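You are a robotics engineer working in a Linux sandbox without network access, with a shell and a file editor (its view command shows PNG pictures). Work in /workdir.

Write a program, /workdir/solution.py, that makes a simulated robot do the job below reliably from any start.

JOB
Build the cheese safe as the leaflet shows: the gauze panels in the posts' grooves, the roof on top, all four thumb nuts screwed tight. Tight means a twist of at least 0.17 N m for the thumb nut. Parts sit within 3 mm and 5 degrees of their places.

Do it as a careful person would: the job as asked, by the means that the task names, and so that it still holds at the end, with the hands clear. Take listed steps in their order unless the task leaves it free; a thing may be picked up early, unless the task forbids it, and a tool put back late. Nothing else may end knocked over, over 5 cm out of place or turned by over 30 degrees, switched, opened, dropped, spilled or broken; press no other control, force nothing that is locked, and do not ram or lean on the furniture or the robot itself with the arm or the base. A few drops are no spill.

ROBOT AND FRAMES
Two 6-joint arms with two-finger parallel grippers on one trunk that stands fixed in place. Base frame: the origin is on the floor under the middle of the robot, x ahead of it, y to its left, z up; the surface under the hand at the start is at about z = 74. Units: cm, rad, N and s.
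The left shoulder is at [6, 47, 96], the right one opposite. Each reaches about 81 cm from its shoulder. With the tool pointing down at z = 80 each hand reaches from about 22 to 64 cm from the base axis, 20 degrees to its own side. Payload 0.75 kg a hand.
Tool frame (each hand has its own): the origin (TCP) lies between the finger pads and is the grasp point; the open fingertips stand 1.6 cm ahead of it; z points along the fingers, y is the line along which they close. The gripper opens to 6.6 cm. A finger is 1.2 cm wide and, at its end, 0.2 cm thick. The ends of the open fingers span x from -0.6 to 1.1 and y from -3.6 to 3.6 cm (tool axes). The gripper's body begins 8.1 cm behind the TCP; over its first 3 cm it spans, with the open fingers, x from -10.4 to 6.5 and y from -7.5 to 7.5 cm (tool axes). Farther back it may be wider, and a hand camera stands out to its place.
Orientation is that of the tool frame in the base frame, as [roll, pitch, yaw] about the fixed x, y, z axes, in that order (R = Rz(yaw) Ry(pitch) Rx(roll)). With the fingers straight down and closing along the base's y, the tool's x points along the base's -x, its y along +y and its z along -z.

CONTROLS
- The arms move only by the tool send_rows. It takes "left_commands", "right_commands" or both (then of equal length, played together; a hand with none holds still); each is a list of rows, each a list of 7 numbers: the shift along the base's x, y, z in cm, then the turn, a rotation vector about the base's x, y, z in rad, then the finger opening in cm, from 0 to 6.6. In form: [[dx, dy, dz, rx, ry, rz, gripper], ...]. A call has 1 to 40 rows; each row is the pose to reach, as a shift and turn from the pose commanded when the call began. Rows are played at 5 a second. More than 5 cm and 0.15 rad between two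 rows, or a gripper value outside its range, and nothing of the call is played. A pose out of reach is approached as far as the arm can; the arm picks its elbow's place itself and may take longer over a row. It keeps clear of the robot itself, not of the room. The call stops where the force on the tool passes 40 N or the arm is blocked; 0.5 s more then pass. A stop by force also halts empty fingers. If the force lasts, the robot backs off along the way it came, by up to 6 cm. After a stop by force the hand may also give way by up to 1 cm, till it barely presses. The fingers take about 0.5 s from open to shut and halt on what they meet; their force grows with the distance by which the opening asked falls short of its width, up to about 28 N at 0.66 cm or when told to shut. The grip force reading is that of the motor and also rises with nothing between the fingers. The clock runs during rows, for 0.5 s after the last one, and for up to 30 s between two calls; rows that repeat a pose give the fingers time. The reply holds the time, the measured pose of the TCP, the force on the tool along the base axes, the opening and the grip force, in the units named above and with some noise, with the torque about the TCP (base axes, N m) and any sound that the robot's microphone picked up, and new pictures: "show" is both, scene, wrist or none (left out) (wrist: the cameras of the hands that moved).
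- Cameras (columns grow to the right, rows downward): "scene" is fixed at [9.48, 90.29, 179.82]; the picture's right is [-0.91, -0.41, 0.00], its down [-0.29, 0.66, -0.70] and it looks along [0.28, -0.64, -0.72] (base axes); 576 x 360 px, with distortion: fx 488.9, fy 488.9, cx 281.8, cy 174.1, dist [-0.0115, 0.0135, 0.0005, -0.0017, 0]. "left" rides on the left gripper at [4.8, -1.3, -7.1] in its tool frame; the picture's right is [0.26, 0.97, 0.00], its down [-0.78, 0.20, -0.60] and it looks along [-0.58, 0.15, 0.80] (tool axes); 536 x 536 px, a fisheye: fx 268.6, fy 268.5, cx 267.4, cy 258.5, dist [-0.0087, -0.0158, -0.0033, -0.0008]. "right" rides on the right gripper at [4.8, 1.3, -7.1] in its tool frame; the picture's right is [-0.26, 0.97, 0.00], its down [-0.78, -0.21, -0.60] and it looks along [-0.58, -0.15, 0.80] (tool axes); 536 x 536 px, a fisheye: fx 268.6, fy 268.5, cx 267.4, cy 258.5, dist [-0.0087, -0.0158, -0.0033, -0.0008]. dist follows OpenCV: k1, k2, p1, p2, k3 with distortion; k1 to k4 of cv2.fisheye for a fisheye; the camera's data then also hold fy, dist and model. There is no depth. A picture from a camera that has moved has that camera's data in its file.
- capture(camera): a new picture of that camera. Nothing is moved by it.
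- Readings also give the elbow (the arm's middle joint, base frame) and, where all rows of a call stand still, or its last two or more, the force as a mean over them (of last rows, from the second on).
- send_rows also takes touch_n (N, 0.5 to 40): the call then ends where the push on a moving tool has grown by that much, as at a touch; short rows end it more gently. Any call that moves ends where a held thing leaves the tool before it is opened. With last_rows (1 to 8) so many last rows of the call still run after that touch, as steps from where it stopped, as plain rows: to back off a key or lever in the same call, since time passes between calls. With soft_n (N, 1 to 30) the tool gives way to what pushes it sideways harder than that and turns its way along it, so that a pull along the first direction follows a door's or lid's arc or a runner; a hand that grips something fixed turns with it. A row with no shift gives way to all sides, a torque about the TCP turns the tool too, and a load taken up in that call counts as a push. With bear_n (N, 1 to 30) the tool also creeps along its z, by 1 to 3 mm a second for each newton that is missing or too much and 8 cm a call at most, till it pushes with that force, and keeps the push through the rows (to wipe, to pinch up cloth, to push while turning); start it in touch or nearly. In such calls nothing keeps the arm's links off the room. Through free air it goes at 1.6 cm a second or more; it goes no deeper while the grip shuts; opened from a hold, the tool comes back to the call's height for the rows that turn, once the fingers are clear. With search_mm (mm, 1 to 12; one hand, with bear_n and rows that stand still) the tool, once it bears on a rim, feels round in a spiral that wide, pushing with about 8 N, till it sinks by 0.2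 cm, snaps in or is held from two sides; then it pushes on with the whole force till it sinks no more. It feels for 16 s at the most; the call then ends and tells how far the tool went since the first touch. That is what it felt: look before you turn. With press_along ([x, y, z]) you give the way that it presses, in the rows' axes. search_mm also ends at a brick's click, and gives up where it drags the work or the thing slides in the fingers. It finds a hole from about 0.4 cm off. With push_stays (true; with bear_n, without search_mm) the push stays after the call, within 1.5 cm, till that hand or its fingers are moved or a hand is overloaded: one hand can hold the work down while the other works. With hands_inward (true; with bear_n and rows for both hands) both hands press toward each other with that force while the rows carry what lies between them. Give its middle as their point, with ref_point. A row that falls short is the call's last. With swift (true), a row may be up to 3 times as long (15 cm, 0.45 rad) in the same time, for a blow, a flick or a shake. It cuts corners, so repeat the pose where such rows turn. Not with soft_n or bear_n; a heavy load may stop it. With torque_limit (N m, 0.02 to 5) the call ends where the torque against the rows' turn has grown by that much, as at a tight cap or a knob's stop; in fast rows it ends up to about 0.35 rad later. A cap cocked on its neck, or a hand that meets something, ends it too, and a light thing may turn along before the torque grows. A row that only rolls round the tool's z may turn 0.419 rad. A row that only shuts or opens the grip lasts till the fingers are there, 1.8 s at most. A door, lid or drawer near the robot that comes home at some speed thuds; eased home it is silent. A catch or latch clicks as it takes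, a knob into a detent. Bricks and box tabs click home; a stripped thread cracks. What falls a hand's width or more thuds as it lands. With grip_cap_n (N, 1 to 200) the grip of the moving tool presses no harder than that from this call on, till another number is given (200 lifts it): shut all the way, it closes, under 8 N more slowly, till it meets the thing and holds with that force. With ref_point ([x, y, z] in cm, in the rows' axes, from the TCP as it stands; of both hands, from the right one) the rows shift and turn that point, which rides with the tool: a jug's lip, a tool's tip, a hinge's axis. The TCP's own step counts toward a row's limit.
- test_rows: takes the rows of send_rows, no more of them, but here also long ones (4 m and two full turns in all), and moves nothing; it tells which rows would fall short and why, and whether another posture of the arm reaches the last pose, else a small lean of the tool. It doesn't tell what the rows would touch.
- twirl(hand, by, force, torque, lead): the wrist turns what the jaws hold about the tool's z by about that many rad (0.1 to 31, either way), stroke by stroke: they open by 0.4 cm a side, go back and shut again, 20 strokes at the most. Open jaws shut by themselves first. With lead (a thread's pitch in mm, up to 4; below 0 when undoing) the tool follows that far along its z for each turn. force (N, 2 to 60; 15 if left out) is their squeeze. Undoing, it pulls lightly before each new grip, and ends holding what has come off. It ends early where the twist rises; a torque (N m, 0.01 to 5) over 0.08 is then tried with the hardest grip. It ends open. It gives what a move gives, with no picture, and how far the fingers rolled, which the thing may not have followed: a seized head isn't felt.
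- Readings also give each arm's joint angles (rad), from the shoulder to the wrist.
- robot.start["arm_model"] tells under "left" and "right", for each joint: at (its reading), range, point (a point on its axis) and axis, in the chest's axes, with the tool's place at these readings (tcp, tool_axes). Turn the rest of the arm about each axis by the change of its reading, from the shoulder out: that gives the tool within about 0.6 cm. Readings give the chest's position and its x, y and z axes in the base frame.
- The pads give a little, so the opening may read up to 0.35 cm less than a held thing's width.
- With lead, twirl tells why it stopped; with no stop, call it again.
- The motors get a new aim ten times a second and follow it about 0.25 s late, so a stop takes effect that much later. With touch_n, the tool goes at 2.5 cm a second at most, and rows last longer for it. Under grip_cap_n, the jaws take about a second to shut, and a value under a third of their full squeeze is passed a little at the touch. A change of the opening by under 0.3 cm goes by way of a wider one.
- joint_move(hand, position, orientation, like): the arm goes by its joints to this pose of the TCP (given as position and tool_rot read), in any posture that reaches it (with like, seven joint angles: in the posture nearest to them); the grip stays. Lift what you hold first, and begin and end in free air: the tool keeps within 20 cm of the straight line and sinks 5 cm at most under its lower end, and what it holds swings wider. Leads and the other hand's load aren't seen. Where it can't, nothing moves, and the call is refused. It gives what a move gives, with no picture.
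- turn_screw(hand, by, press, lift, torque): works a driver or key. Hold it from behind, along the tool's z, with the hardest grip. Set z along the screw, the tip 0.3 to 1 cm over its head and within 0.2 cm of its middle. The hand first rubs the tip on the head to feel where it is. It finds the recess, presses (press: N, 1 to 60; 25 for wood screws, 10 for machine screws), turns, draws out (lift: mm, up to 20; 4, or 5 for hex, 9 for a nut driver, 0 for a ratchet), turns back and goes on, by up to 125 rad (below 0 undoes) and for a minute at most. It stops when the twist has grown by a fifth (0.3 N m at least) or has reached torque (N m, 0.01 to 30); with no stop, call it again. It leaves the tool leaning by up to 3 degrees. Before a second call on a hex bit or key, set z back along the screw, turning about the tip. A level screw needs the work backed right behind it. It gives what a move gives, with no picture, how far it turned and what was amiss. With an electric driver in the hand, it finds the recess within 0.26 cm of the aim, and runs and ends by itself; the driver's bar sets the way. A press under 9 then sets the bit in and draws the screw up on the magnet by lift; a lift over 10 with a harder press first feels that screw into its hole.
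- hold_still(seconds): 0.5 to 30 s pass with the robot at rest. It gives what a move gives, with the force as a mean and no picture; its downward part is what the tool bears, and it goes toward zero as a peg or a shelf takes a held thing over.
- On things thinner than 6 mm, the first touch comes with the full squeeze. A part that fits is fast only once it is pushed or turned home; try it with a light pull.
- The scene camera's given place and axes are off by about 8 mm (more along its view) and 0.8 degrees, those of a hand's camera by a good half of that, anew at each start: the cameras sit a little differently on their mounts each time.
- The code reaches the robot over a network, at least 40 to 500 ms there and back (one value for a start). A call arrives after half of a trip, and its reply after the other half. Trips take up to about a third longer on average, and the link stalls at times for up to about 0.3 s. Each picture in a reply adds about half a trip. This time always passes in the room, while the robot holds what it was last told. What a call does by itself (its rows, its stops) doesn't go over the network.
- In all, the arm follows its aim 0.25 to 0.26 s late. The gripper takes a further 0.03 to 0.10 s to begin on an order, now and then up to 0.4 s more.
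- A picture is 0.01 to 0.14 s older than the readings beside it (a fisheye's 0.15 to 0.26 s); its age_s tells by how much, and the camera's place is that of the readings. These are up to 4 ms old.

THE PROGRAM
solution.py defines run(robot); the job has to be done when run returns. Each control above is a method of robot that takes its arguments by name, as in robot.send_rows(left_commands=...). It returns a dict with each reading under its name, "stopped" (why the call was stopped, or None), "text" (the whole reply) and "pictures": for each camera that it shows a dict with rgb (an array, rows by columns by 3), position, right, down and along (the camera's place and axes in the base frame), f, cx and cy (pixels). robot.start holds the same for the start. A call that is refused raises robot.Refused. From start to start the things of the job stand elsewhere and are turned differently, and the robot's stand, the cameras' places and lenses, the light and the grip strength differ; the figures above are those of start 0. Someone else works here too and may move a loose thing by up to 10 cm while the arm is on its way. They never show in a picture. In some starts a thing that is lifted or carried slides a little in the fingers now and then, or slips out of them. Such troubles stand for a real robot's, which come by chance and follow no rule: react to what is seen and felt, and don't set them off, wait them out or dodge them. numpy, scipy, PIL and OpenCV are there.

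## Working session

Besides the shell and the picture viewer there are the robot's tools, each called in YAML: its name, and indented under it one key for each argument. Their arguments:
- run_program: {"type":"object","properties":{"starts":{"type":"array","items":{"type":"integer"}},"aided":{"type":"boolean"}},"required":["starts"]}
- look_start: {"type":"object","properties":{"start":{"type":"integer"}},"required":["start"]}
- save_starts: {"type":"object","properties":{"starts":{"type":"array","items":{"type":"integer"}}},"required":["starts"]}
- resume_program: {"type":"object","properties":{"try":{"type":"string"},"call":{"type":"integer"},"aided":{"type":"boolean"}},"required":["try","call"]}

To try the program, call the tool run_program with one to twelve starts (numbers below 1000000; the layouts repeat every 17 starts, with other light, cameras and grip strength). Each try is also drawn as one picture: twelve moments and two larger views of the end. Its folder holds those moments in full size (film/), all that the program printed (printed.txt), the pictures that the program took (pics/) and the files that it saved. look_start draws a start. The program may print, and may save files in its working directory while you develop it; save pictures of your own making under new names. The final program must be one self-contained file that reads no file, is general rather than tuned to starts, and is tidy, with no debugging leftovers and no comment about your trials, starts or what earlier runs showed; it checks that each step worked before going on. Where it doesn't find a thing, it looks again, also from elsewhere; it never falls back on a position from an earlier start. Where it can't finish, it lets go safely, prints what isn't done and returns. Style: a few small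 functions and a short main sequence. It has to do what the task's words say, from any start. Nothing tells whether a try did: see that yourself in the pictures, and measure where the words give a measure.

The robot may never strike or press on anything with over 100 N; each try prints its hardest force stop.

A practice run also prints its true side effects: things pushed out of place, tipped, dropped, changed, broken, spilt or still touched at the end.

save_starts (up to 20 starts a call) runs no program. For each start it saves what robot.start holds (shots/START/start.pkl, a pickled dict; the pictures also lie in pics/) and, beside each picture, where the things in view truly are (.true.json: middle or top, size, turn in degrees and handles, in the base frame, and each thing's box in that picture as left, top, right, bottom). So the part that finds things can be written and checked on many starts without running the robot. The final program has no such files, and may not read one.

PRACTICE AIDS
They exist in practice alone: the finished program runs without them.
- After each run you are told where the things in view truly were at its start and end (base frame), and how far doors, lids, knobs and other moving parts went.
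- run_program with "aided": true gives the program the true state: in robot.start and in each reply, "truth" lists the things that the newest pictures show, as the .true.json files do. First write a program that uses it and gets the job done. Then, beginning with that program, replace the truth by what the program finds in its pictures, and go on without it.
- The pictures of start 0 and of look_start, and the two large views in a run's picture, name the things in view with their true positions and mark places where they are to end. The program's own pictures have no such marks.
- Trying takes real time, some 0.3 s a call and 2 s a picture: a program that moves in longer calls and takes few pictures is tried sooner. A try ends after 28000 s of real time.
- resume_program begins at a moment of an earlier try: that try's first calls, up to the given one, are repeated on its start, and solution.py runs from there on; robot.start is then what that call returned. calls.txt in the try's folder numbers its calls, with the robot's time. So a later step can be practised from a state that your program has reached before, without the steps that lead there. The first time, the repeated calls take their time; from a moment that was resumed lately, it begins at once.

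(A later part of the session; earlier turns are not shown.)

```bash
cd /workdir; cat dev/bench.py
```

```text
# ---------------------------------------------------------------- the bench and what stands on it

SEATED, SET_DOWN, NUDGED = sigmas(0.08, 0.05, 0.01, 0.015), sigmas(0.12, 0.02, 0.001, 0), sigmas(0.1, 0.003, 0, 0.01)
LOOKOUTS = (((38, 14, 105), -20, 0), ((52, 20, 104), 10, 15), ((38, 42, 104), -100, -5),
            ((56, 42, 103), -20, 15), ((30, 22, 104), -70, -5), ((42, 2, 103), -45, 25))


def grips(height, yaws, leans, back=0.0, up=0.0):
    return [pose((0, 0, height), down(np.radians(yaw), np.radians(lean))) @ pose((-back, 0, -up)) for yaw in yaws for lean in leans]


# For each kind of part: its grips, its width between the fingers, and in how many turns it looks the same.
HANDLING = dict(post=(grips(8.6, (0, 90, 180, 270), (0, 12, 24, 36), back=0.3), 2.3, 1),
                panel=(grips(9.1, [0], (0, 10, 20)), 0.5, 2),
                roof=(grips(2.9, [0], (0, 10, 20, 30, 40)), 1.8, 2),
                nut=(grips(0.85, [0], [0], up=0.98) + grips(0.85, [0], (15, 30, 40), back=0.3, up=1.1), 2.25, 12))


class Seat:
    """A pose for a part, on a parent body or in the room, and how deep the part goes in there."""

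    def __init__(self, parent, state, depth=0.0):
        self.parent, self.state, self.depth = parent, state, depth

    @property
    def T(self):
        return self.parent.T @ self.state if self.parent else self.state


class Part(Body):
    """A body that is handled, and the seat that it is in."""

    def __init__(self, belief, name, solids, seat=Seat(None, pose((0, 0, TABLE_Z)))):
        super().__init__(belief, name, solids, seat.state, seat.parent, SEATED)
        self.seat, (self.grips, self.width, self.turns) = seat, HANDLING[name]
        self.opening, self.turned = self.width + 1.7, 0.0

    def loosen(self, shift, turn):
        """Allow for the part having slid and turned between the fingers."""
        self.doubt(np.array([shift, 0.02, shift, 0.005, turn, 0.005]), about=inv(self.state))

    def refit(self, view):
        """Find how far the held part has slid down and swung in the fingers."""
        saved, results = self.belief.save(), []
        for drop, swing in ((drop, swing) for drop in (0, 0.6, 1.2, 1.8) for swing in (-0.12, 0, 0.12)):
            self.state = pose(R=rot_y(swing)) @ inv(self.parent.T) @ raised(self.T, -drop)
            self.loosen(0.25, 0.06)
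            results.append((fit(view, [self]), self.belief.save()))
            self.belief.restore(saved)
        self.score, state = max(results, key=lambda r: r[0])
        if self.score > 0.35:
            self.belief.restore(state)
        return self.score > 0.35

    def lose(self):
        """Forget where the part is."""
        self.seat = Seat(None, pose(np.r_[self.T[:2, 3], TABLE_Z]))
        self.state, self.parent, self.found = self.seat.state, None, False

    def off(self, seat):
        """How far it is beside the seat."""
        return abs(flat(self.T) - flat(seat.T))

    def height(self, seat):
        """How far the highest corner of its foot is from home in the seat."""
        lowest = self.points[:, 2].min()
        return apply(inv(seat.T) @ self.T, self.points[self.points[:, 2] == lowest])[:, 2].max() - lowest


class Bench:
    """The arms, the things on the table, and a map of where the table shows bare."""

    def __init__(self, robot):
        self.belief = belief = Belief()
        self.arms = [Arm(robot, belief, hand) for hand in SIDE]
        self.base = Body(belief, 'base', BASE, pose((0, 0, TABLE_Z + 2)))
        post_holder = Body(belief, 'post holder', POST_HOLDER, pose((0, 0, TABLE_Z + 2), rot_z(-PI / 2)))
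        panel_holder = Body(belief, 'panel holder', PANEL_HOLDER, pose((0, 0, TABLE_Z + 2.2), rot_z(-PI / 2)))
        self.posts = [Part(belief, 'post', POST, Seat(post_holder, pose((x, 0, 0)), 1.3)) for x in POST_SLOTS]
        self.panels = [Part(belief, 'panel', panel_shape(n), Seat(panel_holder, pose((0, y, -1.7)), 1.7)) for y, n in PANEL_SLOTS]
        self.roof, self.nuts = Part(belief, 'roof', ROOF), [Part(belief, 'nut', NUT) for _ in range(4)]
        self.large, self.bare = [self.base, panel_holder, self.roof, post_holder], np.zeros(GRID.shape[:2])
        self.sockets = [Seat(self.base, pose(np.r_[CORNERS[k], 0], rot_z(k * PI / 2)), 1.3) for k in range(4)]
        self.grooves = [Seat(self.base, pose(np.r_[CORNERS[k] + CORNERS[k - 3], 0] / 2, rot_z(k * PI / 2)), POST_HEIGHT) for k in range(4)]
        self.crown = Seat(self.base, pose((0, 0, POST_HEIGHT)), STUD_HEIGHT)
        self.studs = [Seat(self.base, pose(np.r_[corner, POST_HEIGHT + STUD_HEIGHT])) for corner in CORNERS]

    def vacant(self, seats):
        """The seats that hold no part yet, the farthest from the left shoulder first."""
        taken = [b.seat for b in self.belief.frames if isinstance(b, Part)]
        return sorted((s for s in seats if s not in taken), key=lambda s: -np.linalg.norm(s.T[:3, 3] - shoulder('left')))

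    def things(self, *but):
        return [b for b in self.belief.bodies() if b.name != 'finger' and b not in but]

    def top(self):
        """The level above all that stands on the table."""
        return max([TABLE_Z + 13.5] + [apply(b.T, b.points)[:, 2].max() for b in self.things() if b.root.parent is None])

    def look(self, arm, wanted=None):
        """Fit what is near to a new picture, and search it for the wanted thing if that is not in its place."""
        view = arm.view()
        note('before', self, arm)  # DEV
        arm.joints.doubt(np.full(6, 3e-4))
        for body in self.things():
            body.score = 0.0
            body.count = 0  # DEV
        if arm.gap > 0.3:
            lock(view, arm.fingers)
        roots = [b for b in self.things() if b.root is b and np.linalg.norm((b.T - arm.tool.T)[:2, 3]) < 3 * b.points.max() + 8]
        needed, shown = wanted and wanted.root, []
        for body in sorted(roots, key=lambda b: (b.name == 'nut', b is not needed)):
            body.doubt(NUDGED / 10)
            if follow(view, body) if body is needed else lock(view, body.family()) or body.parent and body.refit(view):
                shown.append(body)
        if wanted in self.nuts and needed is self.base and wanted.score < 0.45:
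            self.look_beside(view, wanted)
        note('view', view, arm, roots, shown)  # DEV
        return view, shown

    def look_beside(self, view, nut):
        """If a nut shows on the roof away from its seat, take it to lie there."""
        saved = self.belief.save()
        if find_nut(view, nut, apply(self.roof.T, (0, 0, ROOF_THICKNESS)), 14) and nut.off(nut.seat) > 1:
            nut.seat = Seat(None, nut.T)
            note('say', 'FALLEN', nut.T[:3, 3], nut.score)  # DEV
        else:
            self.belief.restore(saved)

    def missing(self):
        return [b for b in self.large + self.nuts if not b.found]

    def survey(self, least=0):
        """Look round with both hands from at least so many places, and from more as long as something is missing."""
        stops = [(arm, *lookout) for half in (LOOKOUTS[:3], LOOKOUTS[3:]) for arm in self.arms for lookout in half]
        for k, (arm, (x, y, z), yaw, lean) in enumerate(stops):
            if k < least or self.missing():
                side = -SIDE[arm.hand]
                self.travel(arm, pose((x, side * y, z), down(np.radians(side * yaw), np.radians(lean))), look=True)
                self.scan(arm)

    def scan(self, arm):
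        view, shown = self.look(arm)
        for body in self.large:
            if not body.found:
                search(view, body, 200)
            elif body not in shown and not body.parent and not lock(view, body.family(), 0.45):
                search(view, body, 14)
        levels = [(np.array([40, 0, TABLE_Z]), 200)] + [(apply(self.roof.T, (0, 0, ROOF_THICKNESS)), 14)] * bool(self.roof.parent)
        for nut in self.nuts:
            if not nut.found and not any(find_nut(view, nut, *level) for level in levels):
                break
        f, seen = from_above(view, TABLE_Z, covered(view, self.belief.bodies()))
        self.bare += seen * np.where(could_be('table', f), 1, -1)
        note('view', view, arm, self.large + self.nuts, [b for b in self.large + self.nuts if b.found])  # DEV

    def travel(self, arm, T, **options):
        """Take the hand to T over the top of everything, with the other hand out of the way."""
        for other in self.arms:
            if other is not arm:
                self.park(other)
        hang = -(apply(arm.held.T, arm.held.points) - arm.tool.T[:3, 3])[:, 2].min() if arm.held else 0
        for _ in range(2):
            if arm.move(*arm.way(T, self.top() + max(hang, 2) + 2.5), **options):
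                return
            if arm.stopped != 'out of reach':
                break
        raise Failure('the %s arm was stopped on its way: %s' % (arm.hand, arm.stopped))

    def watch(self, worker, place):
        """The other hand, set to look at a place from its own side."""
        arm = next(other for other in self.arms if other is not worker)
        yaw = arm.direction(place)
        post = pose(np.r_[place[:2] - 21 * rot_z(yaw)[:2, 0], 102], down(yaw, 0.7))
        if np.linalg.norm((arm.tool.T - post)[:3, 3]) > 3:
            arm.move(*arm.way(post, 100), look=True)
        return arm

    def park(self, arm):
        rest = pose((27, -45 * SIDE[arm.hand], 101), down(0))
        if np.linalg.norm((arm.tool.T - rest)[:3, 3]) > 5:
            arm.move(*arm.way(rest, self.top() + 5))
```

```bash
cd /workdir; cat dev/vis.py dev/find.py
```

```text
# ---------------------------------------------------------------- what is known: frames with a joint uncertainty

class Belief:
    """All estimated frames and the covariance of their errors, six numbers each."""

    def __init__(self):
        self.frames, self.cov = [], np.zeros((0, 0))

    def add(self, frame):
        self.frames.append(frame)
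        self.cov = np.pad(self.cov, (0, 6))
        return slice(len(self.cov) - 6, len(self.cov))

    def bodies(self):
        return [f for f in self.frames if isinstance(f, Body) and f.root.found]

    def save(self):
        return self.cov.copy(), [(f.state, f.parent, f.found, f.score) for f in self.frames]

    def restore(self, saved):
        self.cov = saved[0].copy()
        for f, values in zip(self.frames, saved[1]):
            f.state, f.parent, f.found, f.score = values


def sigmas(across, up, tilt, turn):
    return np.array([across, across, up, tilt, tilt, turn])


class Frame:
    """A pose in a parent frame, or in the room. score: the share of its edge points that fitted the last picture."""

    def __init__(self, belief, state, parent, sigma):
        self.belief, self.state, self.parent, self.cols = belief, state, parent, belief.add(self)
        self.found, self.score = parent is not None, 0.0
        self.doubt(sigma)

    def doubt(self, sigma, keep=1.0, about=np.eye(4)):
        """Add uncertainty about a pose in the frame; with keep under 1 the error is also less tied to what is known."""
        cov, spread = self.belief.cov, adjoint(about) * (sigma + 1e-5)
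        cov[self.cols] *= keep
        cov[:, self.cols] *= keep
        cov[self.cols, self.cols] += spread @ spread.T

    def put(self, T, parent, sigma):
        """Start afresh at pose T in the room, riding on parent."""
        self.parent, self.state, self.found = parent, T if parent is None else inv(parent.T) @ T, True
        self.doubt(sigma, keep=0)

    @property
    def T(self):
        return self.state if self.parent is None else self.parent.T @ self.state

    def correct(self, state, error):
        self.state = state @ twist(error)

    def slopes(self):
        """How the frame shifts and turns about the room's origin with each number of the belief."""
        J = np.zeros((6, len(self.belief.cov))) if self.parent is None else self.parent.slopes()
        J[:, self.cols] = adjoint(self.T)
        return J


class Joints(Frame):
    """The end of an arm: the read angles q and, as state, the offsets by which they are wrong."""

    def __init__(self, belief, hand):
        super().__init__(belief, np.zeros(6), None, np.full(6, 0.05))
        self.hand, self.q = hand, np.zeros(6)

    @property
    def T(self):
        return fk(self.hand, self.q + self.state)

    def correct(self, state, error):
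        self.state = state + error

    def slopes(self):
        J, back = np.zeros((6, len(self.belief.cov))), inv(self.T)
        J[:, self.cols] = np.transpose([untwist(fk(self.hand, self.q + self.state + d) @ back) for d in 1e-6 * np.eye(6)]) / 1e-6
        return J


class Body(Frame):
    """A frame with a shape of convex solids."""

    def __init__(self, belief, name, solids, state=np.eye(4), parent=None, sigma=np.zeros(6)):
        super().__init__(belief, state, parent, sigma)
        self.name = name
        self.count = 0  # DEV
        self.points, self.planes, self.edges = (np.concatenate([s[i] for s in solids]) for i in range(3))
        self.first = np.cumsum([0] + [len(s[1]) for s in solids[:-1]])
        self.part = np.repeat(np.arange(len(solids)), [len(s[1]) for s in solids])
        self.paint = np.array([s[3] for s in solids])

    @property
    def root(self):
        return self.parent.root if isinstance(self.parent, Body) else self

    def family(self):
        """The body and all that rides on it."""
        return [self] + [b for f in self.belief.frames if f.parent is self for b in f.family()]

    def gap(self, points):
        """About how far each point is from the body; below zero inside it."""
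        P = apply(inv(self.T), points)
        return np.maximum.reduceat(P @ self.planes[:, :3].T + self.planes[:, 3], self.first, -1).min(-1)

    def hit(self, origin, rays):
        """Which rays come near the body; the distance, paint and surface normal where they meet it."""
        T = self.T
        o, d = apply(inv(T), origin), rays @ T[:3, :3] + 1e-12
        a, b = (self.points.min(0) - o) / d, (self.points.max(0) - o) / d
        near = np.flatnonzero(np.minimum(a, b).max(1).clip(0) <= np.maximum(a, b).min(1))
        facing = d[near] @ self.planes[:, :3].T
        t = -(self.planes[:, :3] @ o + self.planes[:, 3]) / facing
        front = np.where(facing < 0, t, -np.inf)
        enter = np.maximum.reduceat(front, self.first, 1)
        leave = np.minimum.reduceat(np.where(facing > 0, t, np.inf), self.first, 1)
        enter = np.where((enter <= leave) & (enter > 0), enter, np.inf)
        k = enter.argmin(1)
        face = np.where(self.part == k[:, None], front, -np.inf).argmax(1)
        return near, enter.min(1), self.paint[k], self.planes[face, :3] @ T[:3, :3].T

    def outline(self, eye, step):
        """Points on the body's edges, about step rad apart as seen from eye, and the edges' directions."""
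        a, b = apply(self.T, self.edges).transpose(1, 0, 2)
        length = np.linalg.norm(b - a, axis=1)
        n = (length / (step * np.linalg.norm((a + b) / 2 - eye, axis=1).clip(7))).astype(int).clip(1)
        k = np.repeat(np.arange(len(n)), n)
        share = (np.arange(len(k)) - (np.cumsum(n) - n)[k] + 0.7) / (n[k] + 0.4)
        return a[k] + share[:, None] * (b - a)[k], ((b - a) / length[:, None])[k]


# ---------------------------------------------------------------- fitting the shapes' edges to a picture

def features(rgb):
    """Brightness, warmth and greenness; the last two hardly change with shade."""
    r, g, b = np.moveaxis(np.asarray(rgb, np.float32), -1, 0)
    s = r + g + b + 30
    return np.stack([0.5 * np.log(s), 2 * (r - b) / s, 1.5 * (2 * g - r - b) / s], -1)


def sample(image, uv):
    uv = uv.astype(np.float32)
    return cv2.remap(image, uv[..., 0], uv[..., 1], cv2.INTER_LINEAR, borderMode=cv2.BORDER_REPLICATE)


class View:
    """A fisheye picture and the frame of its camera."""

    def __init__(self, picture, camera):
        self.camera, self.rgb = camera, np.ascontiguousarray(picture['rgb'][..., :3]).astype(np.float32)
        self.features = features(cv2.GaussianBlur(self.rgb, (0, 0), 0.7))
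        self.f, self.c = np.array([picture['f'], picture['fy']]), np.array([picture['cx'], picture['cy']])
        self.dist = np.asarray(picture['dist'], float)
        self.drawn = {}  # DEV
        v, u = np.indices(self.rgb.shape[:2])
        self.open = (np.hypot(u - self.c[0], v - self.c[1]) < 0.985 * self.f[0]) & (np.minimum(u, v) > 3) & (u < len(u) - 4) & (v < 470)

    def bend(self, angle):
        return np.polyval(np.r_[self.dist[::-1], 1], np.minimum(angle, 1.45) ** 2)

    def pixel(self, points):
        P = apply(inv(self.camera.T), points)
        r = np.hypot(P[..., 0], P[..., 1]) + 1e-9
        angle = np.arctan2(r, P[..., 2])
        return P[..., :2] * (angle * self.bend(angle) / r)[..., None] * self.f + self.c

    def ray(self, uv):
        m = (np.asarray(uv, float) - self.c) / self.f
        angle = r = np.hypot(m[..., 0], m[..., 1]) + 1e-9
        for _ in range(5):
            angle = r / self.bend(angle)
        return np.concatenate([m * (np.sin(angle) / r)[..., None], np.cos(angle)[..., None]], -1) @ self.camera.T[:3, :3].T

    def sees(self, uv):
        i = np.clip(np.round(uv).astype(int), 0, len(self.open) - 1)
        return self.open[i[..., 1], i[..., 0]]

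    def cast(self, bodies, uv):
        return cast(bodies, self.camera.T[:3, 3], self.ray(uv))


def cast(bodies, eye, rays):
    """Distance, paint and normal of what the rays meet; just under the table where they meet no body."""
    far = (TABLE_Z - eye[2]) / np.minimum(rays[:, 2], -0.02) + 5.0
    paint, normal = np.zeros(len(rays), int), np.tile([0, 0, 1.0], (len(rays), 1))
    for body in bodies:
        i, d, p, n = body.hit(eye, rays)
        m = d < far[i]
        far[i[m]], paint[i[m]], normal[i[m]] = d[m], p[m], n[m]
    return far, paint, normal


def visible_edges(view, used):
    """Edge points that should show: place, pixel, normal, owner, the change of colour across, and whether it is clean."""
    eye, bodies = view.camera.T[:3, 3], view.camera.belief.bodies()
    parts = [b.outline(eye, 4 / view.f[0]) for b in used]
    P, along = (np.concatenate([p[i] for p in parts]) for i in (0, 1))
    owner = np.repeat(np.arange(len(used)), [len(p[0]) for p in parts])
    uv = view.pixel(P)
    t = view.pixel(P + 0.01 * along) - uv
    size = np.linalg.norm(t, axis=1)
    m = view.sees(uv) & (size > 0.003)
    P, uv, owner, n = P[m], uv[m], owner[m], np.c_[-t[m, 1], t[m, 0]] / size[m, None]
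    (d0, p0, n0), (d1, p1, n1) = (view.cast(bodies, uv + s * 0.02 * n) for s in (-1, 1))
    shaped = (np.abs(d0 - d1) > 0.15) | ((n0 * n1).sum(1) < 0.6)
    m = ((p0 != p1) | shaped & (p0 != PAINT['finger'])) & (np.abs(np.minimum(d0, d1) - np.linalg.norm(P - eye, axis=1)) < 0.06)
    P, uv, owner, n, p0, p1, n0, n1 = (a[m] for a in (P, uv, owner, n, p0, p1, n0, n1))
    (_, q0, m0), (_, q1, m1) = (view.cast(bodies, uv + s * 1.8 * n) for s in (-1, 1))
    clean = (q0 == p0) & (q1 == p1) & ((m0 * n0).sum(1) > 0.6) & ((m1 * n1).sum(1) > 0.6)
    a, b = (features(RGB[p] * (0.66 + 0.34 * k[:, 2:].clip(0, 1))) for p, k in ((q0, m0), (q1, m1)))
    mirrors = np.isin(q0, MIRRORS) | np.isin(q1, MIRRORS)
    return P, uv, n, owner, np.where(mirrors[:, None] & (q0 != q1)[:, None], (0.21, 0, 0), b - a), clean


def edge_strength(view, uv, n, change, reach):
    """For each point, how well an edge of the expected kind fits at each offset along its normal."""
    offsets = np.arange(-reach - 1, reach + 1.1, 0.5)
    at, t = uv[:, None] + offsets[:, None] * n[:, None], np.c_[n[:, 1], -n[:, 0]][:, None]
    f = (sample(view.features, at + t) + sample(view.features, at - t)) / 2
    step, size = f[:, 4:] - f[:, :-4], np.linalg.norm(change, axis=1)[:, None]
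    signed, total = (step * (change / (size + 1e-6))[:, None]).sum(2).clip(0), np.linalg.norm(step, axis=2) + 1e-6
    g = np.where(size > 0.22, signed ** 2 / total, total)
    g = np.where(g >= maximum_filter1d(g, 5, axis=1), g, 0) * view.sees(at[:, 2:-2])
    return offsets[2:-2], g * g / (g * g + (0.03 + 0.13 * size) ** 2)


def exact_edge(view, uv, n, offset):
    """The sub-pixel offset of the colour step that lies near the given one."""
    t = np.c_[n[:, 1], -n[:, 0]][:, None]
    for _ in range(2):
        at = uv[:, None] + (offset[:, None] + np.linspace(-2, 2, 9))[..., None] * n[:, None]
        c = sample(view.rgb, at + t) + sample(view.rgb, at) + sample(view.rgb, at - t)
        d = c[:, -1:] - c[:, :1]
        level = ((c - c[:, :1]) * d).sum(2) / ((d * d).sum(2) + 1e-3)
        offset = offset + np.clip(2.25 - 0.5 * level.sum(1), -0.7, 0.7)
    return offset


def rough_match(J, offsets, strength, worth, moved, reach):
    """Random search for the correction that puts most points on edges."""
    rng = np.random.default_rng(0)
    power, ways = np.linalg.eigh(J.T @ J / len(J))
    power, ways = power[-10:].clip(0), ways[:, -10:]
    spread, x = (power > 0.05) / np.sqrt(1 + 2 * power / reach ** 2), np.zeros(10)
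    for width in (reach / 4, reach / 7, reach / 12):
        soft = np.minimum(cv2.GaussianBlur(strength.astype(np.float32), (0, 1), 2 * width, sigmaY=0.01) * 5 * width, 1)
        tries = np.r_[[x], x + rng.normal(size=(700, 10)) * spread * rng.uniform(0.2, 1.2, (700, 1))]
        i = np.clip(np.round((tries @ (J @ ways).T - offsets[0]) * 2).astype(int), 0, len(offsets) - 1)
        x = tries[(soft[np.arange(len(J)), i] @ worth - ((tries + moved @ ways) ** 2).sum(1)).argmax()]
        spread = spread / 2
    return ways @ x


def fit(view, used, widest=40):
    """Correct the belief till the edges of the used bodies lie on those in the picture; give the share that does."""
    belief = view.camera.belief
    root = np.linalg.cholesky(belief.cov + 1e-12 * np.eye(len(belief.cov)))
    states, moved = [f.state for f in belief.frames], np.zeros(len(root))
    reach = None
    while reach != 3:
        P, uv, n, owner, change, clean = visible_edges(view, used)
        if len(P) < 10:
            return 0.0
        slope = np.stack([((view.pixel(P + 1e-3 * e) - uv) * n).sum(1) / 1e-3 for e in np.eye(3)], 1)
        lever, own = np.c_[slope, np.cross(P, slope)], view.camera.slopes()
        J = np.concatenate([lever[owner == i] @ ((b.slopes() - own) @ root) for i, b in enumerate(used)])
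        reach = max(3, round(reach / 2.2)) if reach else int(np.clip(3 + 3.5 * np.sqrt((J * J).sum(1).mean()), 8, widest))
        offsets, strength = edge_strength(view, uv, n, change, reach)
        contrast = np.linalg.norm(change, axis=1)
        x = rough_match(J, offsets, strength, np.clip(contrast / 0.35, 0.2, 1), moved, reach) if reach > 5 else np.zeros(len(root))
        for width in (2.5, 1.5, 1.0) if reach > 3 else (1.2, 0.8):
            k = (strength * np.exp(-0.5 * ((offsets - (J @ x)[:, None]) / (1.5 * width)) ** 2)).argmax(1)
            found, sure = offsets[k] if reach > 4 else exact_edge(view, uv, n, offsets[k]), strength[np.arange(len(k)), k]
            for _ in range(3):
                miss = found - J @ x
                weight = sure * np.where(clean, 1, 0.15) / (1 + (miss / (0.7 * width)) ** 2) ** 2
                H = J.T * weight @ J + np.eye(len(root))
                x = np.linalg.solve(H, J.T * weight @ found - moved)
        moved = moved + x
        for frame, state in zip(belief.frames, states):
            frame.correct(state, root[frame.cols] @ moved)
    belief.cov = root @ np.linalg.solve(H, root.T)
    good, told = (sure > 0.3) & (np.abs(miss) < 1.0), contrast > 0.15
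    for i, body in enumerate(used):
        body.count = (told & (owner == i)).sum()  # DEV
        body.score = good[told & (owner == i)].sum() / max((told & (owner == i)).sum(), 1)
    view.drawn[used[0]] = (uv + (J @ x)[:, None] * n, good, np.sqrt(moved @ moved))  # DEV
    return good[told].sum() / max(told.sum(), 10)
# ---------------------------------------------------------------- finding things in a picture

CELL, PATCH = 0.5, 36
ASTRAY, LOOSE = sigmas(0.6, 0.02, 0.001, 0.06), sigmas(4, 0.02, 0.001, 0.2)
GRID = np.stack(np.meshgrid(np.arange(0, 100, CELL), np.arange(-85, 85, CELL), indexing='ij'), -1)


def could_be(paint, f):
    """Which features fit a paint."""
    _, warm, green = np.moveaxis(f, -1, 0)
    wood = (warm > 0.08) & (green < 0.15)
    return dict(table=(warm < -0.08) & (green < 0.1), slate=(warm < 0.05) & (green < 0.1), wood=wood, post=wood,
                pale=(warm > -0.08) | (green > 0.1), green=green > 0.12, handle=(warm > 0.05) & (green < -0.01))[paint]


def from_above(view, z, hiding):
    """The picture's features on the level z, cell by cell, and where that level shows past the hiding bodies."""
    P = np.dstack([GRID, np.full(GRID.shape[:2], z)])
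    uv, eye = view.pixel(P), view.camera.T[:3, 3]
    steep = np.linalg.norm(P - eye, axis=2) < 1.9 * (eye[2] - TABLE_Z) + 5
    return sample(view.features, uv), view.sees(uv) & steep & (sample(hiding, (uv - 2) / 4) == 0)


def covered(view, bodies, ground='table'):
    """A coarse mask of where, with these bodies, the picture shows another paint than the ground's."""
    uv = np.stack(np.meshgrid(*[np.arange(2.0, len(view.open), 4)] * 2), -1)
    mask = (view.cast(bodies, uv.reshape(-1, 2))[1] != PAINT[ground]).reshape(uv.shape[:2])
    return cv2.dilate(mask.astype(np.uint8), np.ones((3, 3)))


def template(body):
    """A body, its load and the table round it from straight above: for each paint some points and their height."""
    size, eye = body.points.max(0) + 3, body.T[:3, 3] + (0, 0, 1e4)
    points = np.random.default_rng(0).uniform(-1, 1, (2500, 3)) * size * (1, 1, 0)
    far, paint, _ = cast(body.family(), eye, (apply(body.T, points) - eye) / 1e4)
    for name in ('table', 'slate', 'wood', 'post', 'pale', 'green', 'handle'):
        m = (paint == PAINT[name]) & ((name != 'table') | (np.abs(points) > size - 2).any(1))
        if m.sum() > 15:
            yield name, points[m][:80, :2], max(TABLE_Z, eye[2] - np.median(far[m]))


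def best_match(view, body, within):
    """The pose on the table, at most that far from the body's, where its paints fit the picture best."""
    hiding, layers = covered(view, [b for b in body.belief.bodies() if b.root is not body]), []
    for paint, points, z in template(body):
        f, seen = from_above(view, z, hiding)
        fits = could_be(paint, f).astype(np.uint8)
        layers.append((np.pad(np.where(seen, 2 * cv2.dilate(fits, np.ones((3, 3))) + fits, 1), PATCH), points))
    best, near = (0.0, body.T), np.linalg.norm(GRID - body.T[:2, 3], axis=2) < within
    for yaw in np.radians(np.arange(0, 360, 6)):
        score = near.astype(np.float32)
        for value, points in layers:
            cells = np.round(points @ rot_z(yaw)[:2, :2].T / CELL).astype(int) + PATCH
            score *= sum(value[i:i + near.shape[0], j:j + near.shape[1]] for i, j in cells) / np.float32(3 * len(cells))
        k = np.unravel_index(score.argmax(), score.shape)
        if score[k] > best[0]:
            best = score[k], pose(np.r_[GRID[k], body.T[2, 3]], rot_z(yaw))
    return best


def nut_spots(view, z):
    """Places on the level z, likeliest first, where a small round patch stands out from an even ground."""
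    paint = 'table' if z < TABLE_Z + 0.5 else 'wood'
    f, seen = from_above(view, z + 0.8, covered(view, view.camera.belief.bodies(), paint))
    if paint == 'wood' and seen.any():
        f[~seen] = np.median(f[seen], 0)
    ground = cv2.medianBlur(np.clip(100 * (f - (3, 0, 0)) + 128, 0, 255).astype(np.uint8), 13) / 100 + (1.72, -1.28, -1.28)
    odd = np.minimum(np.linalg.norm(f - ground, axis=2) / 0.2, 1)
    r = np.hypot(*np.mgrid[-6:7, -6:7]) * CELL
    inside, around = (lambda a, m=m: cv2.filter2D(a.astype(np.float32), -1, m / m.sum()) for m in (r < 1.2, (r > 2.1) & (r < 3.1)))
    score = inside(odd * seen) - 1.5 * around(odd * seen) / (around(seen) + 0.01) + 0.2 * (paint == 'wood')
    score *= could_be(paint, ground) & (around(seen) > 0.4)
    peaks = np.argwhere((score > 0.5) & (score == cv2.dilate(score, np.ones((7, 7)))))
    return [(score[i, j], pose(np.r_[GRID[i, j], z])) for i, j in sorted(peaks, key=lambda k: -score[k[0], k[1]])]


def lock(view, bodies, enough=0.3, widest=40):
    """Fit the bodies; undo the fit unless enough of their edges agree."""
    belief = view.camera.belief
    saved = belief.save()
    if fit(view, bodies, widest) < enough:
        belief.restore(saved)
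        return False
    return True


def nudge(view, body, T):
    """Take it that the body shows at T: the camera was off if it can have been by so much, else the body is new there."""
    belief, p = body.belief, body.T[:3, 3]
    J = body.slopes() - view.camera.slopes()
    J = np.r_[(J[:3] + np.cross(J[3:].T, p).T)[:2], J[5:]]
    miss = np.r_[(T[:3, 3] - p)[:2], heading(T @ inv(body.T))]
    pull = np.linalg.solve(J @ belief.cov @ J.T + np.diag([0.5, 0.5, 0.1]) ** 2, miss)
    if body.found and miss @ pull < 12:
        body.doubt(sigmas(0.3, 0, 0, 0.03))
        for frame in belief.frames:
            frame.correct(frame.state, belief.cov[frame.cols] @ J.T @ pull)
    else:
        body.put(T, None, LOOSE)


def search(view, body, within):
    """Find a thing that stands on the table by its paints, then fit it either way round. Gives the fit's score, or 0."""
    belief = body.belief
    likeness, T = best_match(view, body, within)
    if likeness < (0.2 if body.found else 0.5):
        return 0.0
    T = T if np.cos(heading(T @ inv(body.T))) > 0 else T @ pose(R=rot_z(PI))
    saved, results = belief.save(), []
    for turn, handicap in ((0, 0), (PI, 0.05)):
        nudge(view, body, T @ pose(R=rot_z(turn)))
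        results.append((fit(view, body.family(), 16) - handicap, belief.save()))
        belief.restore(saved)
    score, state = max(results, key=lambda r: r[0])
    note('search', body, likeness, [r[0] for r in results])  # DEV
    if score < 0.45:
        return 0.0
    belief.restore(state)
    return score


def find_nut(view, nut, near, within):
    """Find a nut that lies on the level of a place, at most that far from it. Gives the fit's score, or 0."""
    saved, nut.found = nut.belief.save(), False
    for likeness, T in nut_spots(view, near[2])[:6]:
        if np.linalg.norm(T[:3, 3] - near) < within:
            nut.put(T, None, LOOSE * (1, 1, 1, 1, 1, 0))
            if lock(view, [nut], max(1.25 - likeness, 0.5 * (near[2] > TABLE_Z + 0.5)), 8):
                return nut.score
    nut.belief.restore(saved)
    return 0.0


def follow(view, body):
    """Fit a thing that may have been moved: where it was, or else near there or all round if that is clearly better."""
    def there():
        return fit(view, body.family())

    def near():
        body.doubt(ASTRAY)
        return there()

    def around():
        return find_nut(view, body, body.T[:3, 3], 14) if body.name == 'nut' else search(view, body, 14)

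    saved = body.belief.save()
    best, state = 0.3, saved
    for attempt, handicap in ((there, 0), (near, 0.15), (around, 0.18)):
        score = attempt() - handicap if best < 0.75 else 0
        if score > best:
            best, state = score, body.belief.save()
        body.belief.restore(saved)
    body.belief.restore(state)
    return state is not saved
```

```bash
cd /workdir; cat dev/arm.py dev/shapes.py; cat dev/kin.py | head -60; cat build.sh final.sh; cat dev/t33.py
```

```text
# ---------------------------------------------------------------- one arm

MOUNT = dict(left=(4.78, -1.26, -7.03, -0.5441, -0.4185, 1.264), right=(4.83, 1.25, -7.01, -0.4485, -0.5822, 1.7588))
SWAY = sigmas(0.06, 0.06, 0.002, 0.002)
OPEN, REACH, EASY_REACH = 6.6, 59.3, 57.5


class Failure(Exception):
    """A step did not work."""


class Slipped(Failure):
    """The part has left the fingers."""


class Misfit(Failure):
    """The held part does not go into its place."""


def row_length(a, b):
    """The step between two poses, as a share of the longest row."""
    step = untwist(inv(a) @ b)
    return max(np.linalg.norm(step[:3]) / 4.8, np.linalg.norm(step[3:]) / 0.146, 1e-4)


def between(a, b, count):
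    return [a @ twist(untwist(inv(a) @ b) * (k + 1) / count) for k in range(count)]


class Arm:
    """Moves the true tool, as calibrated by the pictures, and makes up for the friction in the joints."""

    def __init__(self, robot, belief, hand):
        self.robot, self.hand, self.opening, self.held, self.stopped = robot, hand, OPEN, None, None
        self.joints = Joints(belief, hand)
        self.tool = Frame(belief, np.eye(4), self.joints, SWAY)
        self.camera = Frame(belief, twist(MOUNT[hand]), self.tool, sigmas(0.4, 0.4, 0.012, 0.012))
        self.fingers = [Body(belief, 'finger', finger_shape(s), parent=self.tool) for s in (-1, 1)]
        self.read(robot.start)
        self.aim, self.samples = self.neutral(), 0

    def read(self, reply):
        q = ik(self.hand, read_tool(reply, self.hand))
        keep = np.exp(-np.linalg.norm(q - self.joints.q) / 0.4)
        self.tool.state = twist(keep * untwist(self.tool.state))
        self.tool.doubt(SWAY * np.sqrt(1 - keep ** 2), keep)
        self.joints.q, self.reply, self.gap = q, reply, reply[self.hand + '_finger_gap']
        self.roll = SIDE[self.hand] * q[5]
        for side, finger in zip((-1, 1), self.fingers):
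            finger.state = pose((0, side * self.gap / 2, 0))

    def neutral(self):
        """The command that keeps the arm where it is without a push."""
        return fk(self.hand, self.joints.q + np.mean(self.play(self.joints.q), 0))

    def ease(self):
        self.send(between(self.aim, self.neutral(), 2 + int(row_length(self.aim, self.neutral()))))

    def angles(self, T):
        return ik(self.hand, T @ inv(self.tool.state)) - self.joints.state

    def wrist(self, T):
        return T[:3, 3] - HAND * T[:3, 2] - shoulder(self.hand)

    def strain(self, T):
        """Near zero for an easy pose; over 100 for one past the reach or a joint's end, or too near the robot's stand."""
        stretch = np.linalg.norm(self.wrist(T))
        if stretch > REACH:
            return 100 + stretch
        q = self.angles(T)
        room = min((q - LOW).min(), (HIGH - q).min())
        stand = (T[2, 3] < 86.5) * (19.8 + 3.2 * abs(T[0, 1]) + 7 * T[0, 2] + 0.5 * (85 - T[2, 3]) - T[0, 3])
        return max(0, stretch - 55.5) ** 2 + 6 * max(0, stand) ** 2 + 100 * (room < 0.06) + 10 * max(0, 0.3 - room) + 0.2 * abs(q[5])

    def nearest(self, T, reach=EASY_REACH):
        """The pose, drawn in toward the shoulder as far as the reach demands."""
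        w = self.wrist(T)
        share = np.sqrt(max(reach ** 2 - w[2] ** 2, 1)) / np.hypot(*w[:2])
        return pose(np.r_[w[:2], 0] * min(0, share - 1)) @ T

    def play(self, q):
        """How far each joint's command leads the joint while it falls, and while it rises."""
        radius = np.hypot(*self.wrist(fk(self.hand, q))[:2])
        return 1e-3 * np.array([[-1.8, -4 - 0.85 * radius, -11.5, -1.9, -4, -2.8], [1.8, 4 - 0.2 * radius, 2.2, 1.9, 4, 2.8]])

    def send(self, aims, opening=None, **options):
        openings = np.broadcast_to(self.opening if opening is None else opening, len(aims))
        rows = [[*(T[:3, 3] - self.aim[:3, 3]), *rotvec(T[:3, :3] @ self.aim[:3, :3].T), o] for T, o in zip(aims, openings)]
        self.aim, self.opening = aims[-1], openings[-1]
        self.read(self.robot.send_rows(**{self.hand + '_commands': np.array(rows).tolist()}, **options))
        self.stopped = self.reply['stopped'] or ('out of reach' if 'out of reach' in self.reply['text'] else None)
        if self.stopped:
            self.aim, self.samples = self.neutral(), 0
        if self.held and abs(self.gap - self.held.width) > 0.35:
            part, self.held = self.held, None
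            raise Slipped('the %s slipped out of the fingers' % part.name)

    def paced(self, stops, speed):
        """Joint angles, row by row, that pass through the stops and start and end gently."""
        poses = [fk(self.hand, q) for q in stops]
        mark = np.cumsum([0] + [row_length(a, b) for a, b in zip(poses, poses[1:])])
        count = int(1.25 * mark[-1] / speed) + 4
        pace = np.minimum(np.minimum(np.arange(count), np.arange(count)[::-1]) + 0.5, 3.5)
        return np.transpose([np.interp(np.cumsum(pace) / pace.sum(), mark / mark[-1], column) for column in stops.T])

    def course(self, goals):
        """Commands that lead the joints through the given angles, and the way each joint goes last."""
        q, lead, way, aims = self.joints.q, ik(self.hand, self.aim) - self.joints.q, np.zeros(6), [self.aim]
        for goal in goals:
            moves = np.abs(goal - q) > 3e-4
            way = np.where(moves, np.sign(goal - q), way)
            lead, q = np.where(way == 0, lead, np.where(way < 0, *self.play(goal))), np.where(moves, goal, q)
            aim = fk(self.hand, q + lead)
            aims += between(aims[-1], aim, int(row_length(aims[-1], aim)) + 1)
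        return aims[1:], way

    def move(self, *poses, speed=1.0, opening=None, free=True, look=False, halts=False, **options):
        """Go through the poses. free: nothing is touched at the end, so the joints' lead can be taken as usual."""
        before = self.joints.q
        stops = np.array([before] + [np.clip(self.angles(T), LOW + 0.03, HIGH - 0.03) for T in poses])
        legs = [stops[k:k + 2] for k in range(len(poses))] if halts else [stops]
        aims, way = self.course(np.concatenate([self.paced(leg, speed) for leg in legs]))
        aims += aims[-1:] * (1 + look)
        for first in range(0, len(aims), 40):
            last = first + 40 >= len(aims)
            self.send(aims[first:first + 40], opening, **options, **({'show': 'wrist'} if look and last else {}))
            if self.stopped:
                return False
        q = self.joints.q
        lead, usual = ik(self.hand, self.aim) - q, np.where(way < 0, *self.play(q))
        note('move', self, poses[-1], way, lead, usual)  # DEV
        if free:
            self.samples += 1
            gain = max(1 / self.samples, 0.15) * (way != 0) * (np.abs(q - before) > 3e-3)
            self.aim = fk(self.hand, q + lead + gain * (usual - lead))
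        return True

    def line(self, T):
        """Poses on the straight line from the tool to T."""
        return between(self.tool.T, T, 1 + int(2.5 * row_length(self.tool.T, T)))

    def column(self, T, z):
        """Poses from T up to the level z, as straight up as the reach allows."""
        reach, height = max(EASY_REACH, np.linalg.norm(self.wrist(T))), max(z - T[2, 3], 0)
        return [self.nearest(raised(T, h), reach) for h in np.linspace(0, height, 1 + int(np.ceil(height / 3)))]

    def bearing(self, T):
        """A pose as its place, its yaw from the arm's direction, and its lean."""
        R = rot_z(-self.direction(T[:3, 3])) @ T[:3, :3]
        return np.r_[T[:3, 3], np.arctan2(-R[0, 1], R[1, 1]), -np.arcsin(R[2, 0])]

    def direction(self, point):
        return np.arctan2(*(point - shoulder(self.hand))[1::-1])

    def way(self, T, z):
        """Poses that lead up to the level z, across with the load kept level, and down to T."""
        up, back = self.column(self.tool.T, z), self.column(T, z)
        across = np.linspace(self.bearing(up[-1]), self.bearing(back[-1]), 9)[1:-1]
        return up[1:] + [self.nearest(pose(b[:3], down(self.direction(b[:3]) + b[3], b[4]))) for b in across] + back[::-1]

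    def grip(self, opening, **options):
        self.send([self.aim] * 2, opening, **options)

    def view(self):
        """A picture from where the arm rests."""
        if self.hand not in (self.reply.get('pictures') or {}) or self.reply is self.robot.start:
            self.send([self.aim], show='wrist')
        picture, self.reply = self.reply['pictures'][self.hand], dict(self.reply, pictures=None)
        return View(picture, self.camera)


# ---------------------------------------------------------------- shapes

TABLE_Z = 74.0
COLOUR = dict(table=(95, 130, 170), wood=(222, 192, 135), pale=(228, 198, 160), post=(205, 170, 125), slate=(82, 92, 112),
              hole=(52, 40, 27), green=(95, 155, 118), gauze=(135, 130, 125), brass=(170, 135, 70), knurl=(75, 65, 40),
              handle=(125, 85, 70), finger=(28, 28, 30))
PAINT = {name: i for i, name in enumerate(COLOUR)}
RGB = np.array(list(COLOUR.values()), float)
MIRRORS = [PAINT['brass'], PAINT['knurl']]


def solid(points, paint, edges=None):
    """A convex solid: its corners, face planes, edges (all, or those listed by corner) and paint."""
    points = np.array(points, float)
    planes = np.unique(ConvexHull(points).equations.round(6) + 0.0, axis=0)
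    on = np.abs(points @ planes[:, :3].T + planes[:, 3]) < 1e-3
    if edges is None:
        edges = np.argwhere(np.triu(on.astype(int) @ on.T >= 2, 1))
    return points, planes, points[np.array(edges, int).reshape(-1, 2)], PAINT[paint]


def box(x, y, z, paint, edges=None):
    x, y, z = (span(0, v) if np.isscalar(v) else v for v in (x, y, z))
    return solid([(a, b, c) for a in x for b in y for c in z], paint, edges)


def ring(x, y, z, width, sides):
    r = width / 2 * (1 + (PI / sides) ** 2 / 3)
    return [(x + r * np.cos(a), y + r * np.sin(a), z) for a in np.arange(sides) * 2 * PI / sides]


def disc(x, y, width, z, paint, sides=12):
    return solid(ring(x, y, z[0], width, sides) + ring(x, y, z[1], width, sides), paint)


def span(middle, size):
    return middle - size / 2, middle + size / 2


def panel_shape(length):
    stiles = [box(span(s * (length / 2 - 0.7), 1.4), 0.6, (0, 9.7), 'green') for s in (-1, 1)]
    rails = [box(length - 2.8, 0.6, z, 'green') for z in ((0, 1.2), (8.5, 9.7))]
    return stiles + rails + [box(length - 2.8, 0.1, (1.2, 8.5), 'gauze', ())]


def finger_shape(side):
    """The pointed end with the three edges that show, and a block that hides the rest; y counts from the pad."""
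    tip = [(-0.18, 0.004, 1.567), (0.818, 0.004, 1.567), (0.818, 0.132, 1.567), (-1.776, 0.439, -3), (1.439, 1.462, -1.5),
           (-1.776, 1.6, -3), (1.439, 0.3, -1.5)]
    rest = [(x, y, z) for x in (-1.5, 1.9) for y, z in ((0.5, -1.5), (2.2, -0.8), (6, -3.5))]
    rest += [(x, y, -6.5) for x in (-3.5, 2.5) for y in (0, 6)] + [(-2.2, 0.3, -3)]
    return [solid(np.multiply(tip, (1, side, 1)), 'finger', ((0, 1), (0, 3), (2, 4))),
            solid(np.multiply(rest, (1, side, 1)), 'finger', ())]


# Origins: the top of the base and of the holders, a post's shoulder, the underside of the other parts.
CORNERS = np.array([(-1, -1), (1, -1), (1, 1), (-1, 1)]) * (8.5, 6.5)
POST_HEIGHT, STUD_HEIGHT, ROOF_THICKNESS, NUT_HEIGHT = 9.8, 1.6, 1.0, 1.2
BASE = [box(21.4, 17.4, (-2, 0), 'wood'), box(13.6, 9.6, (-0.3, 0.005), 'slate')]
BASE += [box(span(x, 1.68), span(y, 1.68), (-0.3, 0.005), 'hole') for x, y in CORNERS]
POST = [box(x, y, (0, POST_HEIGHT), 'post') for x, y in (((-1.2, 0.6), (-1.2, 0.6)), ((0.36, 1.2), (0.36, 1.2)),
                                                          ((0.6, 1.2), (-1.2, -0.36)), ((-1.2, -0.36), (0.6, 1.2)))]
POST += [box(1.6, 1.6, (-1.3, 0), 'post'), disc(0, 0, 0.6, (POST_HEIGHT, POST_HEIGHT + STUD_HEIGHT), 'brass', 8)]
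ROOF = [box(21.4, 17.4, (0, ROOF_THICKNESS), 'wood'), box(6.6, 1.8, (ROOF_THICKNESS, 3.8), 'handle', ())]
ROOF += [disc(x, y, 0.9, (0.4, ROOF_THICKNESS + 0.005), 'hole') for x, y in CORNERS]
NUT = [solid(ring(0, 0, 0, 2.38, 16) + ring(0, 0, 1.07, 2.38, 16) + ring(0, 0, NUT_HEIGHT, 2.18, 16), 'knurl'),
       disc(0, 0, 2.2, (1.1, NUT_HEIGHT + 0.005), 'brass', 16), disc(0, 0, 0.62, (0.6, NUT_HEIGHT + 0.01), 'hole')]
POST_HOLDER, PANEL_HOLDER = [box(22, 5.6, (-2, 0), 'pale')], [box(18.4, 18.4, (-2.2, 0), 'pale')]
POST_SLOTS, PANEL_SLOTS = (-8.25, -2.75, 2.75, 8.25), ((-7.2, 11.7), (-2.4, 15.7), (2.4, 11.7), (7.2, 15.7))


import cv2
import numpy as np
from scipy.ndimage import maximum_filter1d
from scipy.spatial import ConvexHull
from scipy.spatial.transform import Rotation

# ---------------------------------------------------------------- poses and arm kinematics

PI = np.pi
SIDE = {'left': -1.0, 'right': 1.0}
UPPER_ARM, FOREARM, HAND = np.array([5.955, 0, 30.0]), 30.0, 19.97
LOW = np.array([-3.054, -1.815, 0.035, -3.054, -1.832, -3.054])
HIGH = np.array([3.054, 1.221, 3.106, 3.054, 2.199, 3.054])


def rot_x(a):
    return np.array([[1, 0, 0], [0, np.cos(a), -np.sin(a)], [0, np.sin(a), np.cos(a)]])


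def rot_y(a):
    return np.array([[np.cos(a), 0, np.sin(a)], [0, 1, 0], [-np.sin(a), 0, np.cos(a)]])


def rot_z(a):
    return np.array([[np.cos(a), -np.sin(a), 0], [np.sin(a), np.cos(a), 0], [0, 0, 1]])


def pose(p=(0, 0, 0), R=np.eye(3)):
    T = np.eye(4)
    T[:3, :3], T[:3, 3] = R, p
    return T


def inv(T):
    return pose(-T[:3, :3].T @ T[:3, 3], T[:3, :3].T)


def apply(T, points):
    return np.asarray(points, float) @ T[:3, :3].T + T[:3, 3]


def rotvec(R):
    return Rotation.from_matrix(R).as_rotvec()


def twist(x):
    return pose(x[:3], cv2.Rodrigues(np.array(x[3:], float))[0])


def untwist(T):
    return np.r_[T[:3, 3], rotvec(T[:3, :3])]


def adjoint(T):
    """Carries a small shift and turn from the frame T into its parent's."""
    return np.block([[T[:3, :3], np.cross(T[:3, 3], T[:3, :3].T).T], [np.zeros((3, 3)), T[:3, :3]]])


def raised(T, height):
    return pose((0, 0, height)) @ T
#!/bin/bash
# ./build.sh [extra files]  -> dev build of solution.py
cd /workdir/dev; for f in kin.py shapes.py vis.py find.py arm.py bench.py job.py devhead.py "$@"; do cat $f; echo; done > ../solution.py; python3 -m py_compile ../solution.py
#!/bin/bash
# tidy build of solution.py
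cd /workdir/dev; python3 - <<'PY'
import re
text = '\n\n\n'.join(open(f + '.py').read().strip('\n') for f in 'kin shapes vis find arm bench job'.split()) + '\n'
text = ''.join(l for l in text.splitlines(True) if not l.rstrip().endswith('# DEV'))
text = text.replace('def main(robot):', 'def run(robot):')
text = open('head.txt').read() + text
assert 'note(' not in text and 'drawn[' not in text and 'DEV' not in text
open('../solution.py', 'w').write(text)
PY
python3 -m py_compile ../solution.py; wc -l ../solution.py
exec(open('/workdir/dev/util.py').read()); import re
def lever(a,b,p):
    s=untwist(inv(a)@b); return (7.3**2*s[5]-(p[0]*s[1]-p[1]*s[0]))/np.linalg.norm(s*(1,1,0,0,0,7.3))
for f in sorted(glob.glob('/workdir/runs/03[015]*/trace.txt')):
    st=int(f.split('start')[1].split('/')[0]); t=[x for x in truth(st) if 'base' in x['name']][0]
    for l in open(f):
        if ' site ' in l: m=re.search(r'site \[(.*?)\] \[(.*?)\]',l); p=complex(m.group(1).replace(' ','')); site=pose((p.real,p.imag,75),rot_z(D(float(m.group(2)))))
        if ' slide ' in l: g=np.array(re.search(r'\[(.*)\]',l).group(1).split(),float)
        if ' slid ' in l:
            T=tpose(t); T=T if np.cos(heading(site@inv(T)))>0 else T@pose(R=rot_z(PI))
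            S=[on_way(T,site,s) for s in np.linspace(0,1,9)]
            print(f[14:26],'turn %.0f dist %.0f'%(np.degrees(heading(site@inv(T))),abs(flat(site)-flat(T))),np.round([lever(a,b,g) for a,b in zip(S,S[1:])]),re.findall(r'(-?\d+)\]',l)[:2],l.split(']')[2].split()[0]); break
```

```bash
cd /workdir; cp -r dev old/dev_1420 2>/dev/null; du -sh old/dev_1420; cat dev/nutstat.py; python3 dev/nutstat.py 035 | cut -c1-220
```

```text
31M	old/dev_1420
import re,glob,sys,numpy as np
for f in sorted(glob.glob('/workdir/runs/%s*/trace.txt'%sys.argv[1])):
    L=[l.rstrip() for l in open(f)]; on=False; out=[]
    def tru(l):
        if 'true nut' not in l: return ''
        n,p,r=[eval(x) for x in re.match(r'.*true nut (.*) post (.*) roof (.*)',l).groups()]
        if not n or not r: return ''
        c=np.array(r[0][0]); a=np.radians(r[0][1]); z=complex(*(np.array(n[0][0])-c)[:2])*np.exp(-1j*a); d=np.hypot(abs(z.real)-8.5,abs(z.imag)-6.5)
        return '<%s z%.1f t%d>'%('%.1f'%np.hypot(*(np.array(n[0][0])-p[0][0])[:2]) if p else '~%.1f'%d,n[0][0][2]-88,n[0][2])
    for k,l in enumerate(L):
        w=l.split()
        if w[2]=='route':
            on=w[3]=='nut' and w[-1]=='True' and ' 87.' in l
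            if on: out.append(w[0]+w[5][0])
        elif on and w[2]=='at':
            v=np.array(re.search(r'\[(.*?)\|',l).group(1).split(),float); out[-1]+=' %.2f/%.1f'%(np.hypot(*v[:2]),v[2])+(tru(L[k+1]) if v[2]<.5 else '')
        elif on and w[2]=='placed': out[-1]+=' P%s%s'%(w[-2],tru(L[k+1])); on=False
    print(f[14:26]); print('\n'.join('   '+o for o in out))
035_start102
   c149l 0.07/1.4 0.18/-0.2<0.1 z-0.1 t1> P0.53<0.1 z-0.1 t0>
   c178l 0.13/1.4 0.12/-0.2<0.1 z0.0 t1> P0.70<0.0 z-0.1 t0>
   c207l 0.14/1.4 0.37/-0.0<~0.2 z-0.1 t1> 0.26/1.6 0.39/0.0<~0.2 z0.0 t1> 0.12/1.6 0.30/-0.0<~0.2 z0.0 t2> P0.66<0.0 z-0.1 t0>
   c240l 0.16/1.5 0.28/-0.2<0.1 z-0.1 t1> P0.73<0.0 z-0.1 t0>
035_start104
   c122r 0.23/1.6 0.20/-0.1<0.1 z-0.1 t1> P0.78<0.0 z-0.1 t0>
   c142r 0.08/1.4 0.12/-0.1<0.0 z-0.1 t0> P0.79<0.0 z-0.1 t0>
   c171l 0.13/1.5 0.27/0.0<0.3 z0.0 t1> P0.26<0.7 z-0.2 t24>
   c201l 0.17/1.5 0.21/-0.2<0.2 z0.0 t2> P0.68<0.0 z-0.1 t0>
   c385l 0.05/1.4 0.17/-0.0<0.0 z-0.1 t0> P0.64<0.0 z-0.1 t0>
035_start109
   c137l 0.13/1.5 0.12/-0.1<0.1 z-0.1 t1> P0.72<0.0 z-0.1 t0>
   c157r 0.18/1.1 0.27/-0.2<0.0 z-0.1 t0> P0.69<0.1 z-0.1 t0>
   c186l 0.13/1.6 0.10/-0.1<0.0 z-0.1 t1> P0.58<0.0 z-0.1 t0>
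   c214l 0.16/1.4 0.29/-0.2<0.1 z-0.1 t1> P0.63<0.0 z-0.1 t0>
035_start110
   c127r 0.47/1.8 0.21/-0.2<0.2 z-0.1 t1> P0.75<0.0 z-0.1 t0>
   c155l 0.01/1.6 0.10/-0.2<0.1 z-0.1 t0> P0.62<0.0 z-0.1 t0>
   c174l 0.24/1.4 0.22/-0.2<0.0 z-0.1 t0> P0.64<0.0 z-0.1 t0>
   c202l 0.13/1.6 0.22/-0.1<0.8 z-0.1 t6> P0.10<1.5 z-0.6 t0>
   c219l 0.14/1.4 0.13/-0.2<0.1 z-0.1 t1> P0.69<0.0 z-0.1 t0>
035_start113

035_start114
   c134r 0.06/1.7 0.05/-0.1<0.1 z-0.1 t0> P0.83<0.0 z-0.1 t0>
   c154r 0.05/1.5 0.15/-0.1<0.1 z-0.1 t1> P0.67<0.1 z-0.1 t0>
   c188l 0.09/1.4 0.23/-0.2<0.0 z-0.1 t0> P0.62<0.0 z-0.1 t0>
   c217l 0.19/1.4 0.28/-0.2<0.1 z-0.1 t1> P0.25<0.0 z-0.1 t0>
035_start117
   c148r 0.44/1.4 0.14/-0.1<0.1 z-0.1 t1> P0.80<0.0 z-0.1 t0>
   c176l 0.14/1.6 0.21/-0.1<0.1 z-0.1 t1> P0.72<0.0 z-0.1 t0>
   c196r 0.22/1.7 0.21/-0.0<0.1 z-0.1 t1> P0.74<0.0 z-0.1 t0>
   c226l 0.26/1.6 0.28/-0.1<0.1 z-0.1 t0> P0.41<0.0 z-0.1 t0>
035_start120
   c115r 0.29/1.5 0.20/-0.2<0.1 z-0.1 t1> P0.82<0.0 z-0.1 t0>
   c143l 0.16/1.4 0.13/-0.2<0.0 z-0.1 t0> P0.59<0.0 z-0.1 t0>
   c172l 0.07/1.3 0.23/-0.3<0.3 z0.0 t2> P0.23<1.0 z-0.3 t19>
035_start71/
   c122r 0.14/1.6 0.10/-0.2<0.0 z-0.1 t0> P0.72<0.0 z-0.1 t0>
   c150l 0.27/1.6 0.13/-0.1<0.0 z-0.1 t1> P0.64<0.0 z-0.1 t0>
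   c170r 0.28/1.5 0.18/-0.1<0.1 z-0.1 t1> P0.73<0.0 z-0.1 t0>
   c198l 0.19/1.6 0.23/-0.1<0.1 z-0.1 t1> P0.70<0.0 z-0.1 t0>
035_start72/
   c170r 0.10/1.6 0.07/-0.1<0.1 z-0.1 t1> P0.59<0.0 z-0.1 t0>
   c197l 0.13/1.6 0.12/-0.2<0.1 z-0.1 t1> P0.70<0.0 z-0.1 t0>
   c231l 0.14/1.7 0.28/-0.0<0.1 z-0.1 t1> P0.71<0.0 z-0.1 t0>
   c260l 0.20/1.6 0.25/-0.1<0.0 z-0.1 t1> P0.75<0.0 z-0.1 t0>
```

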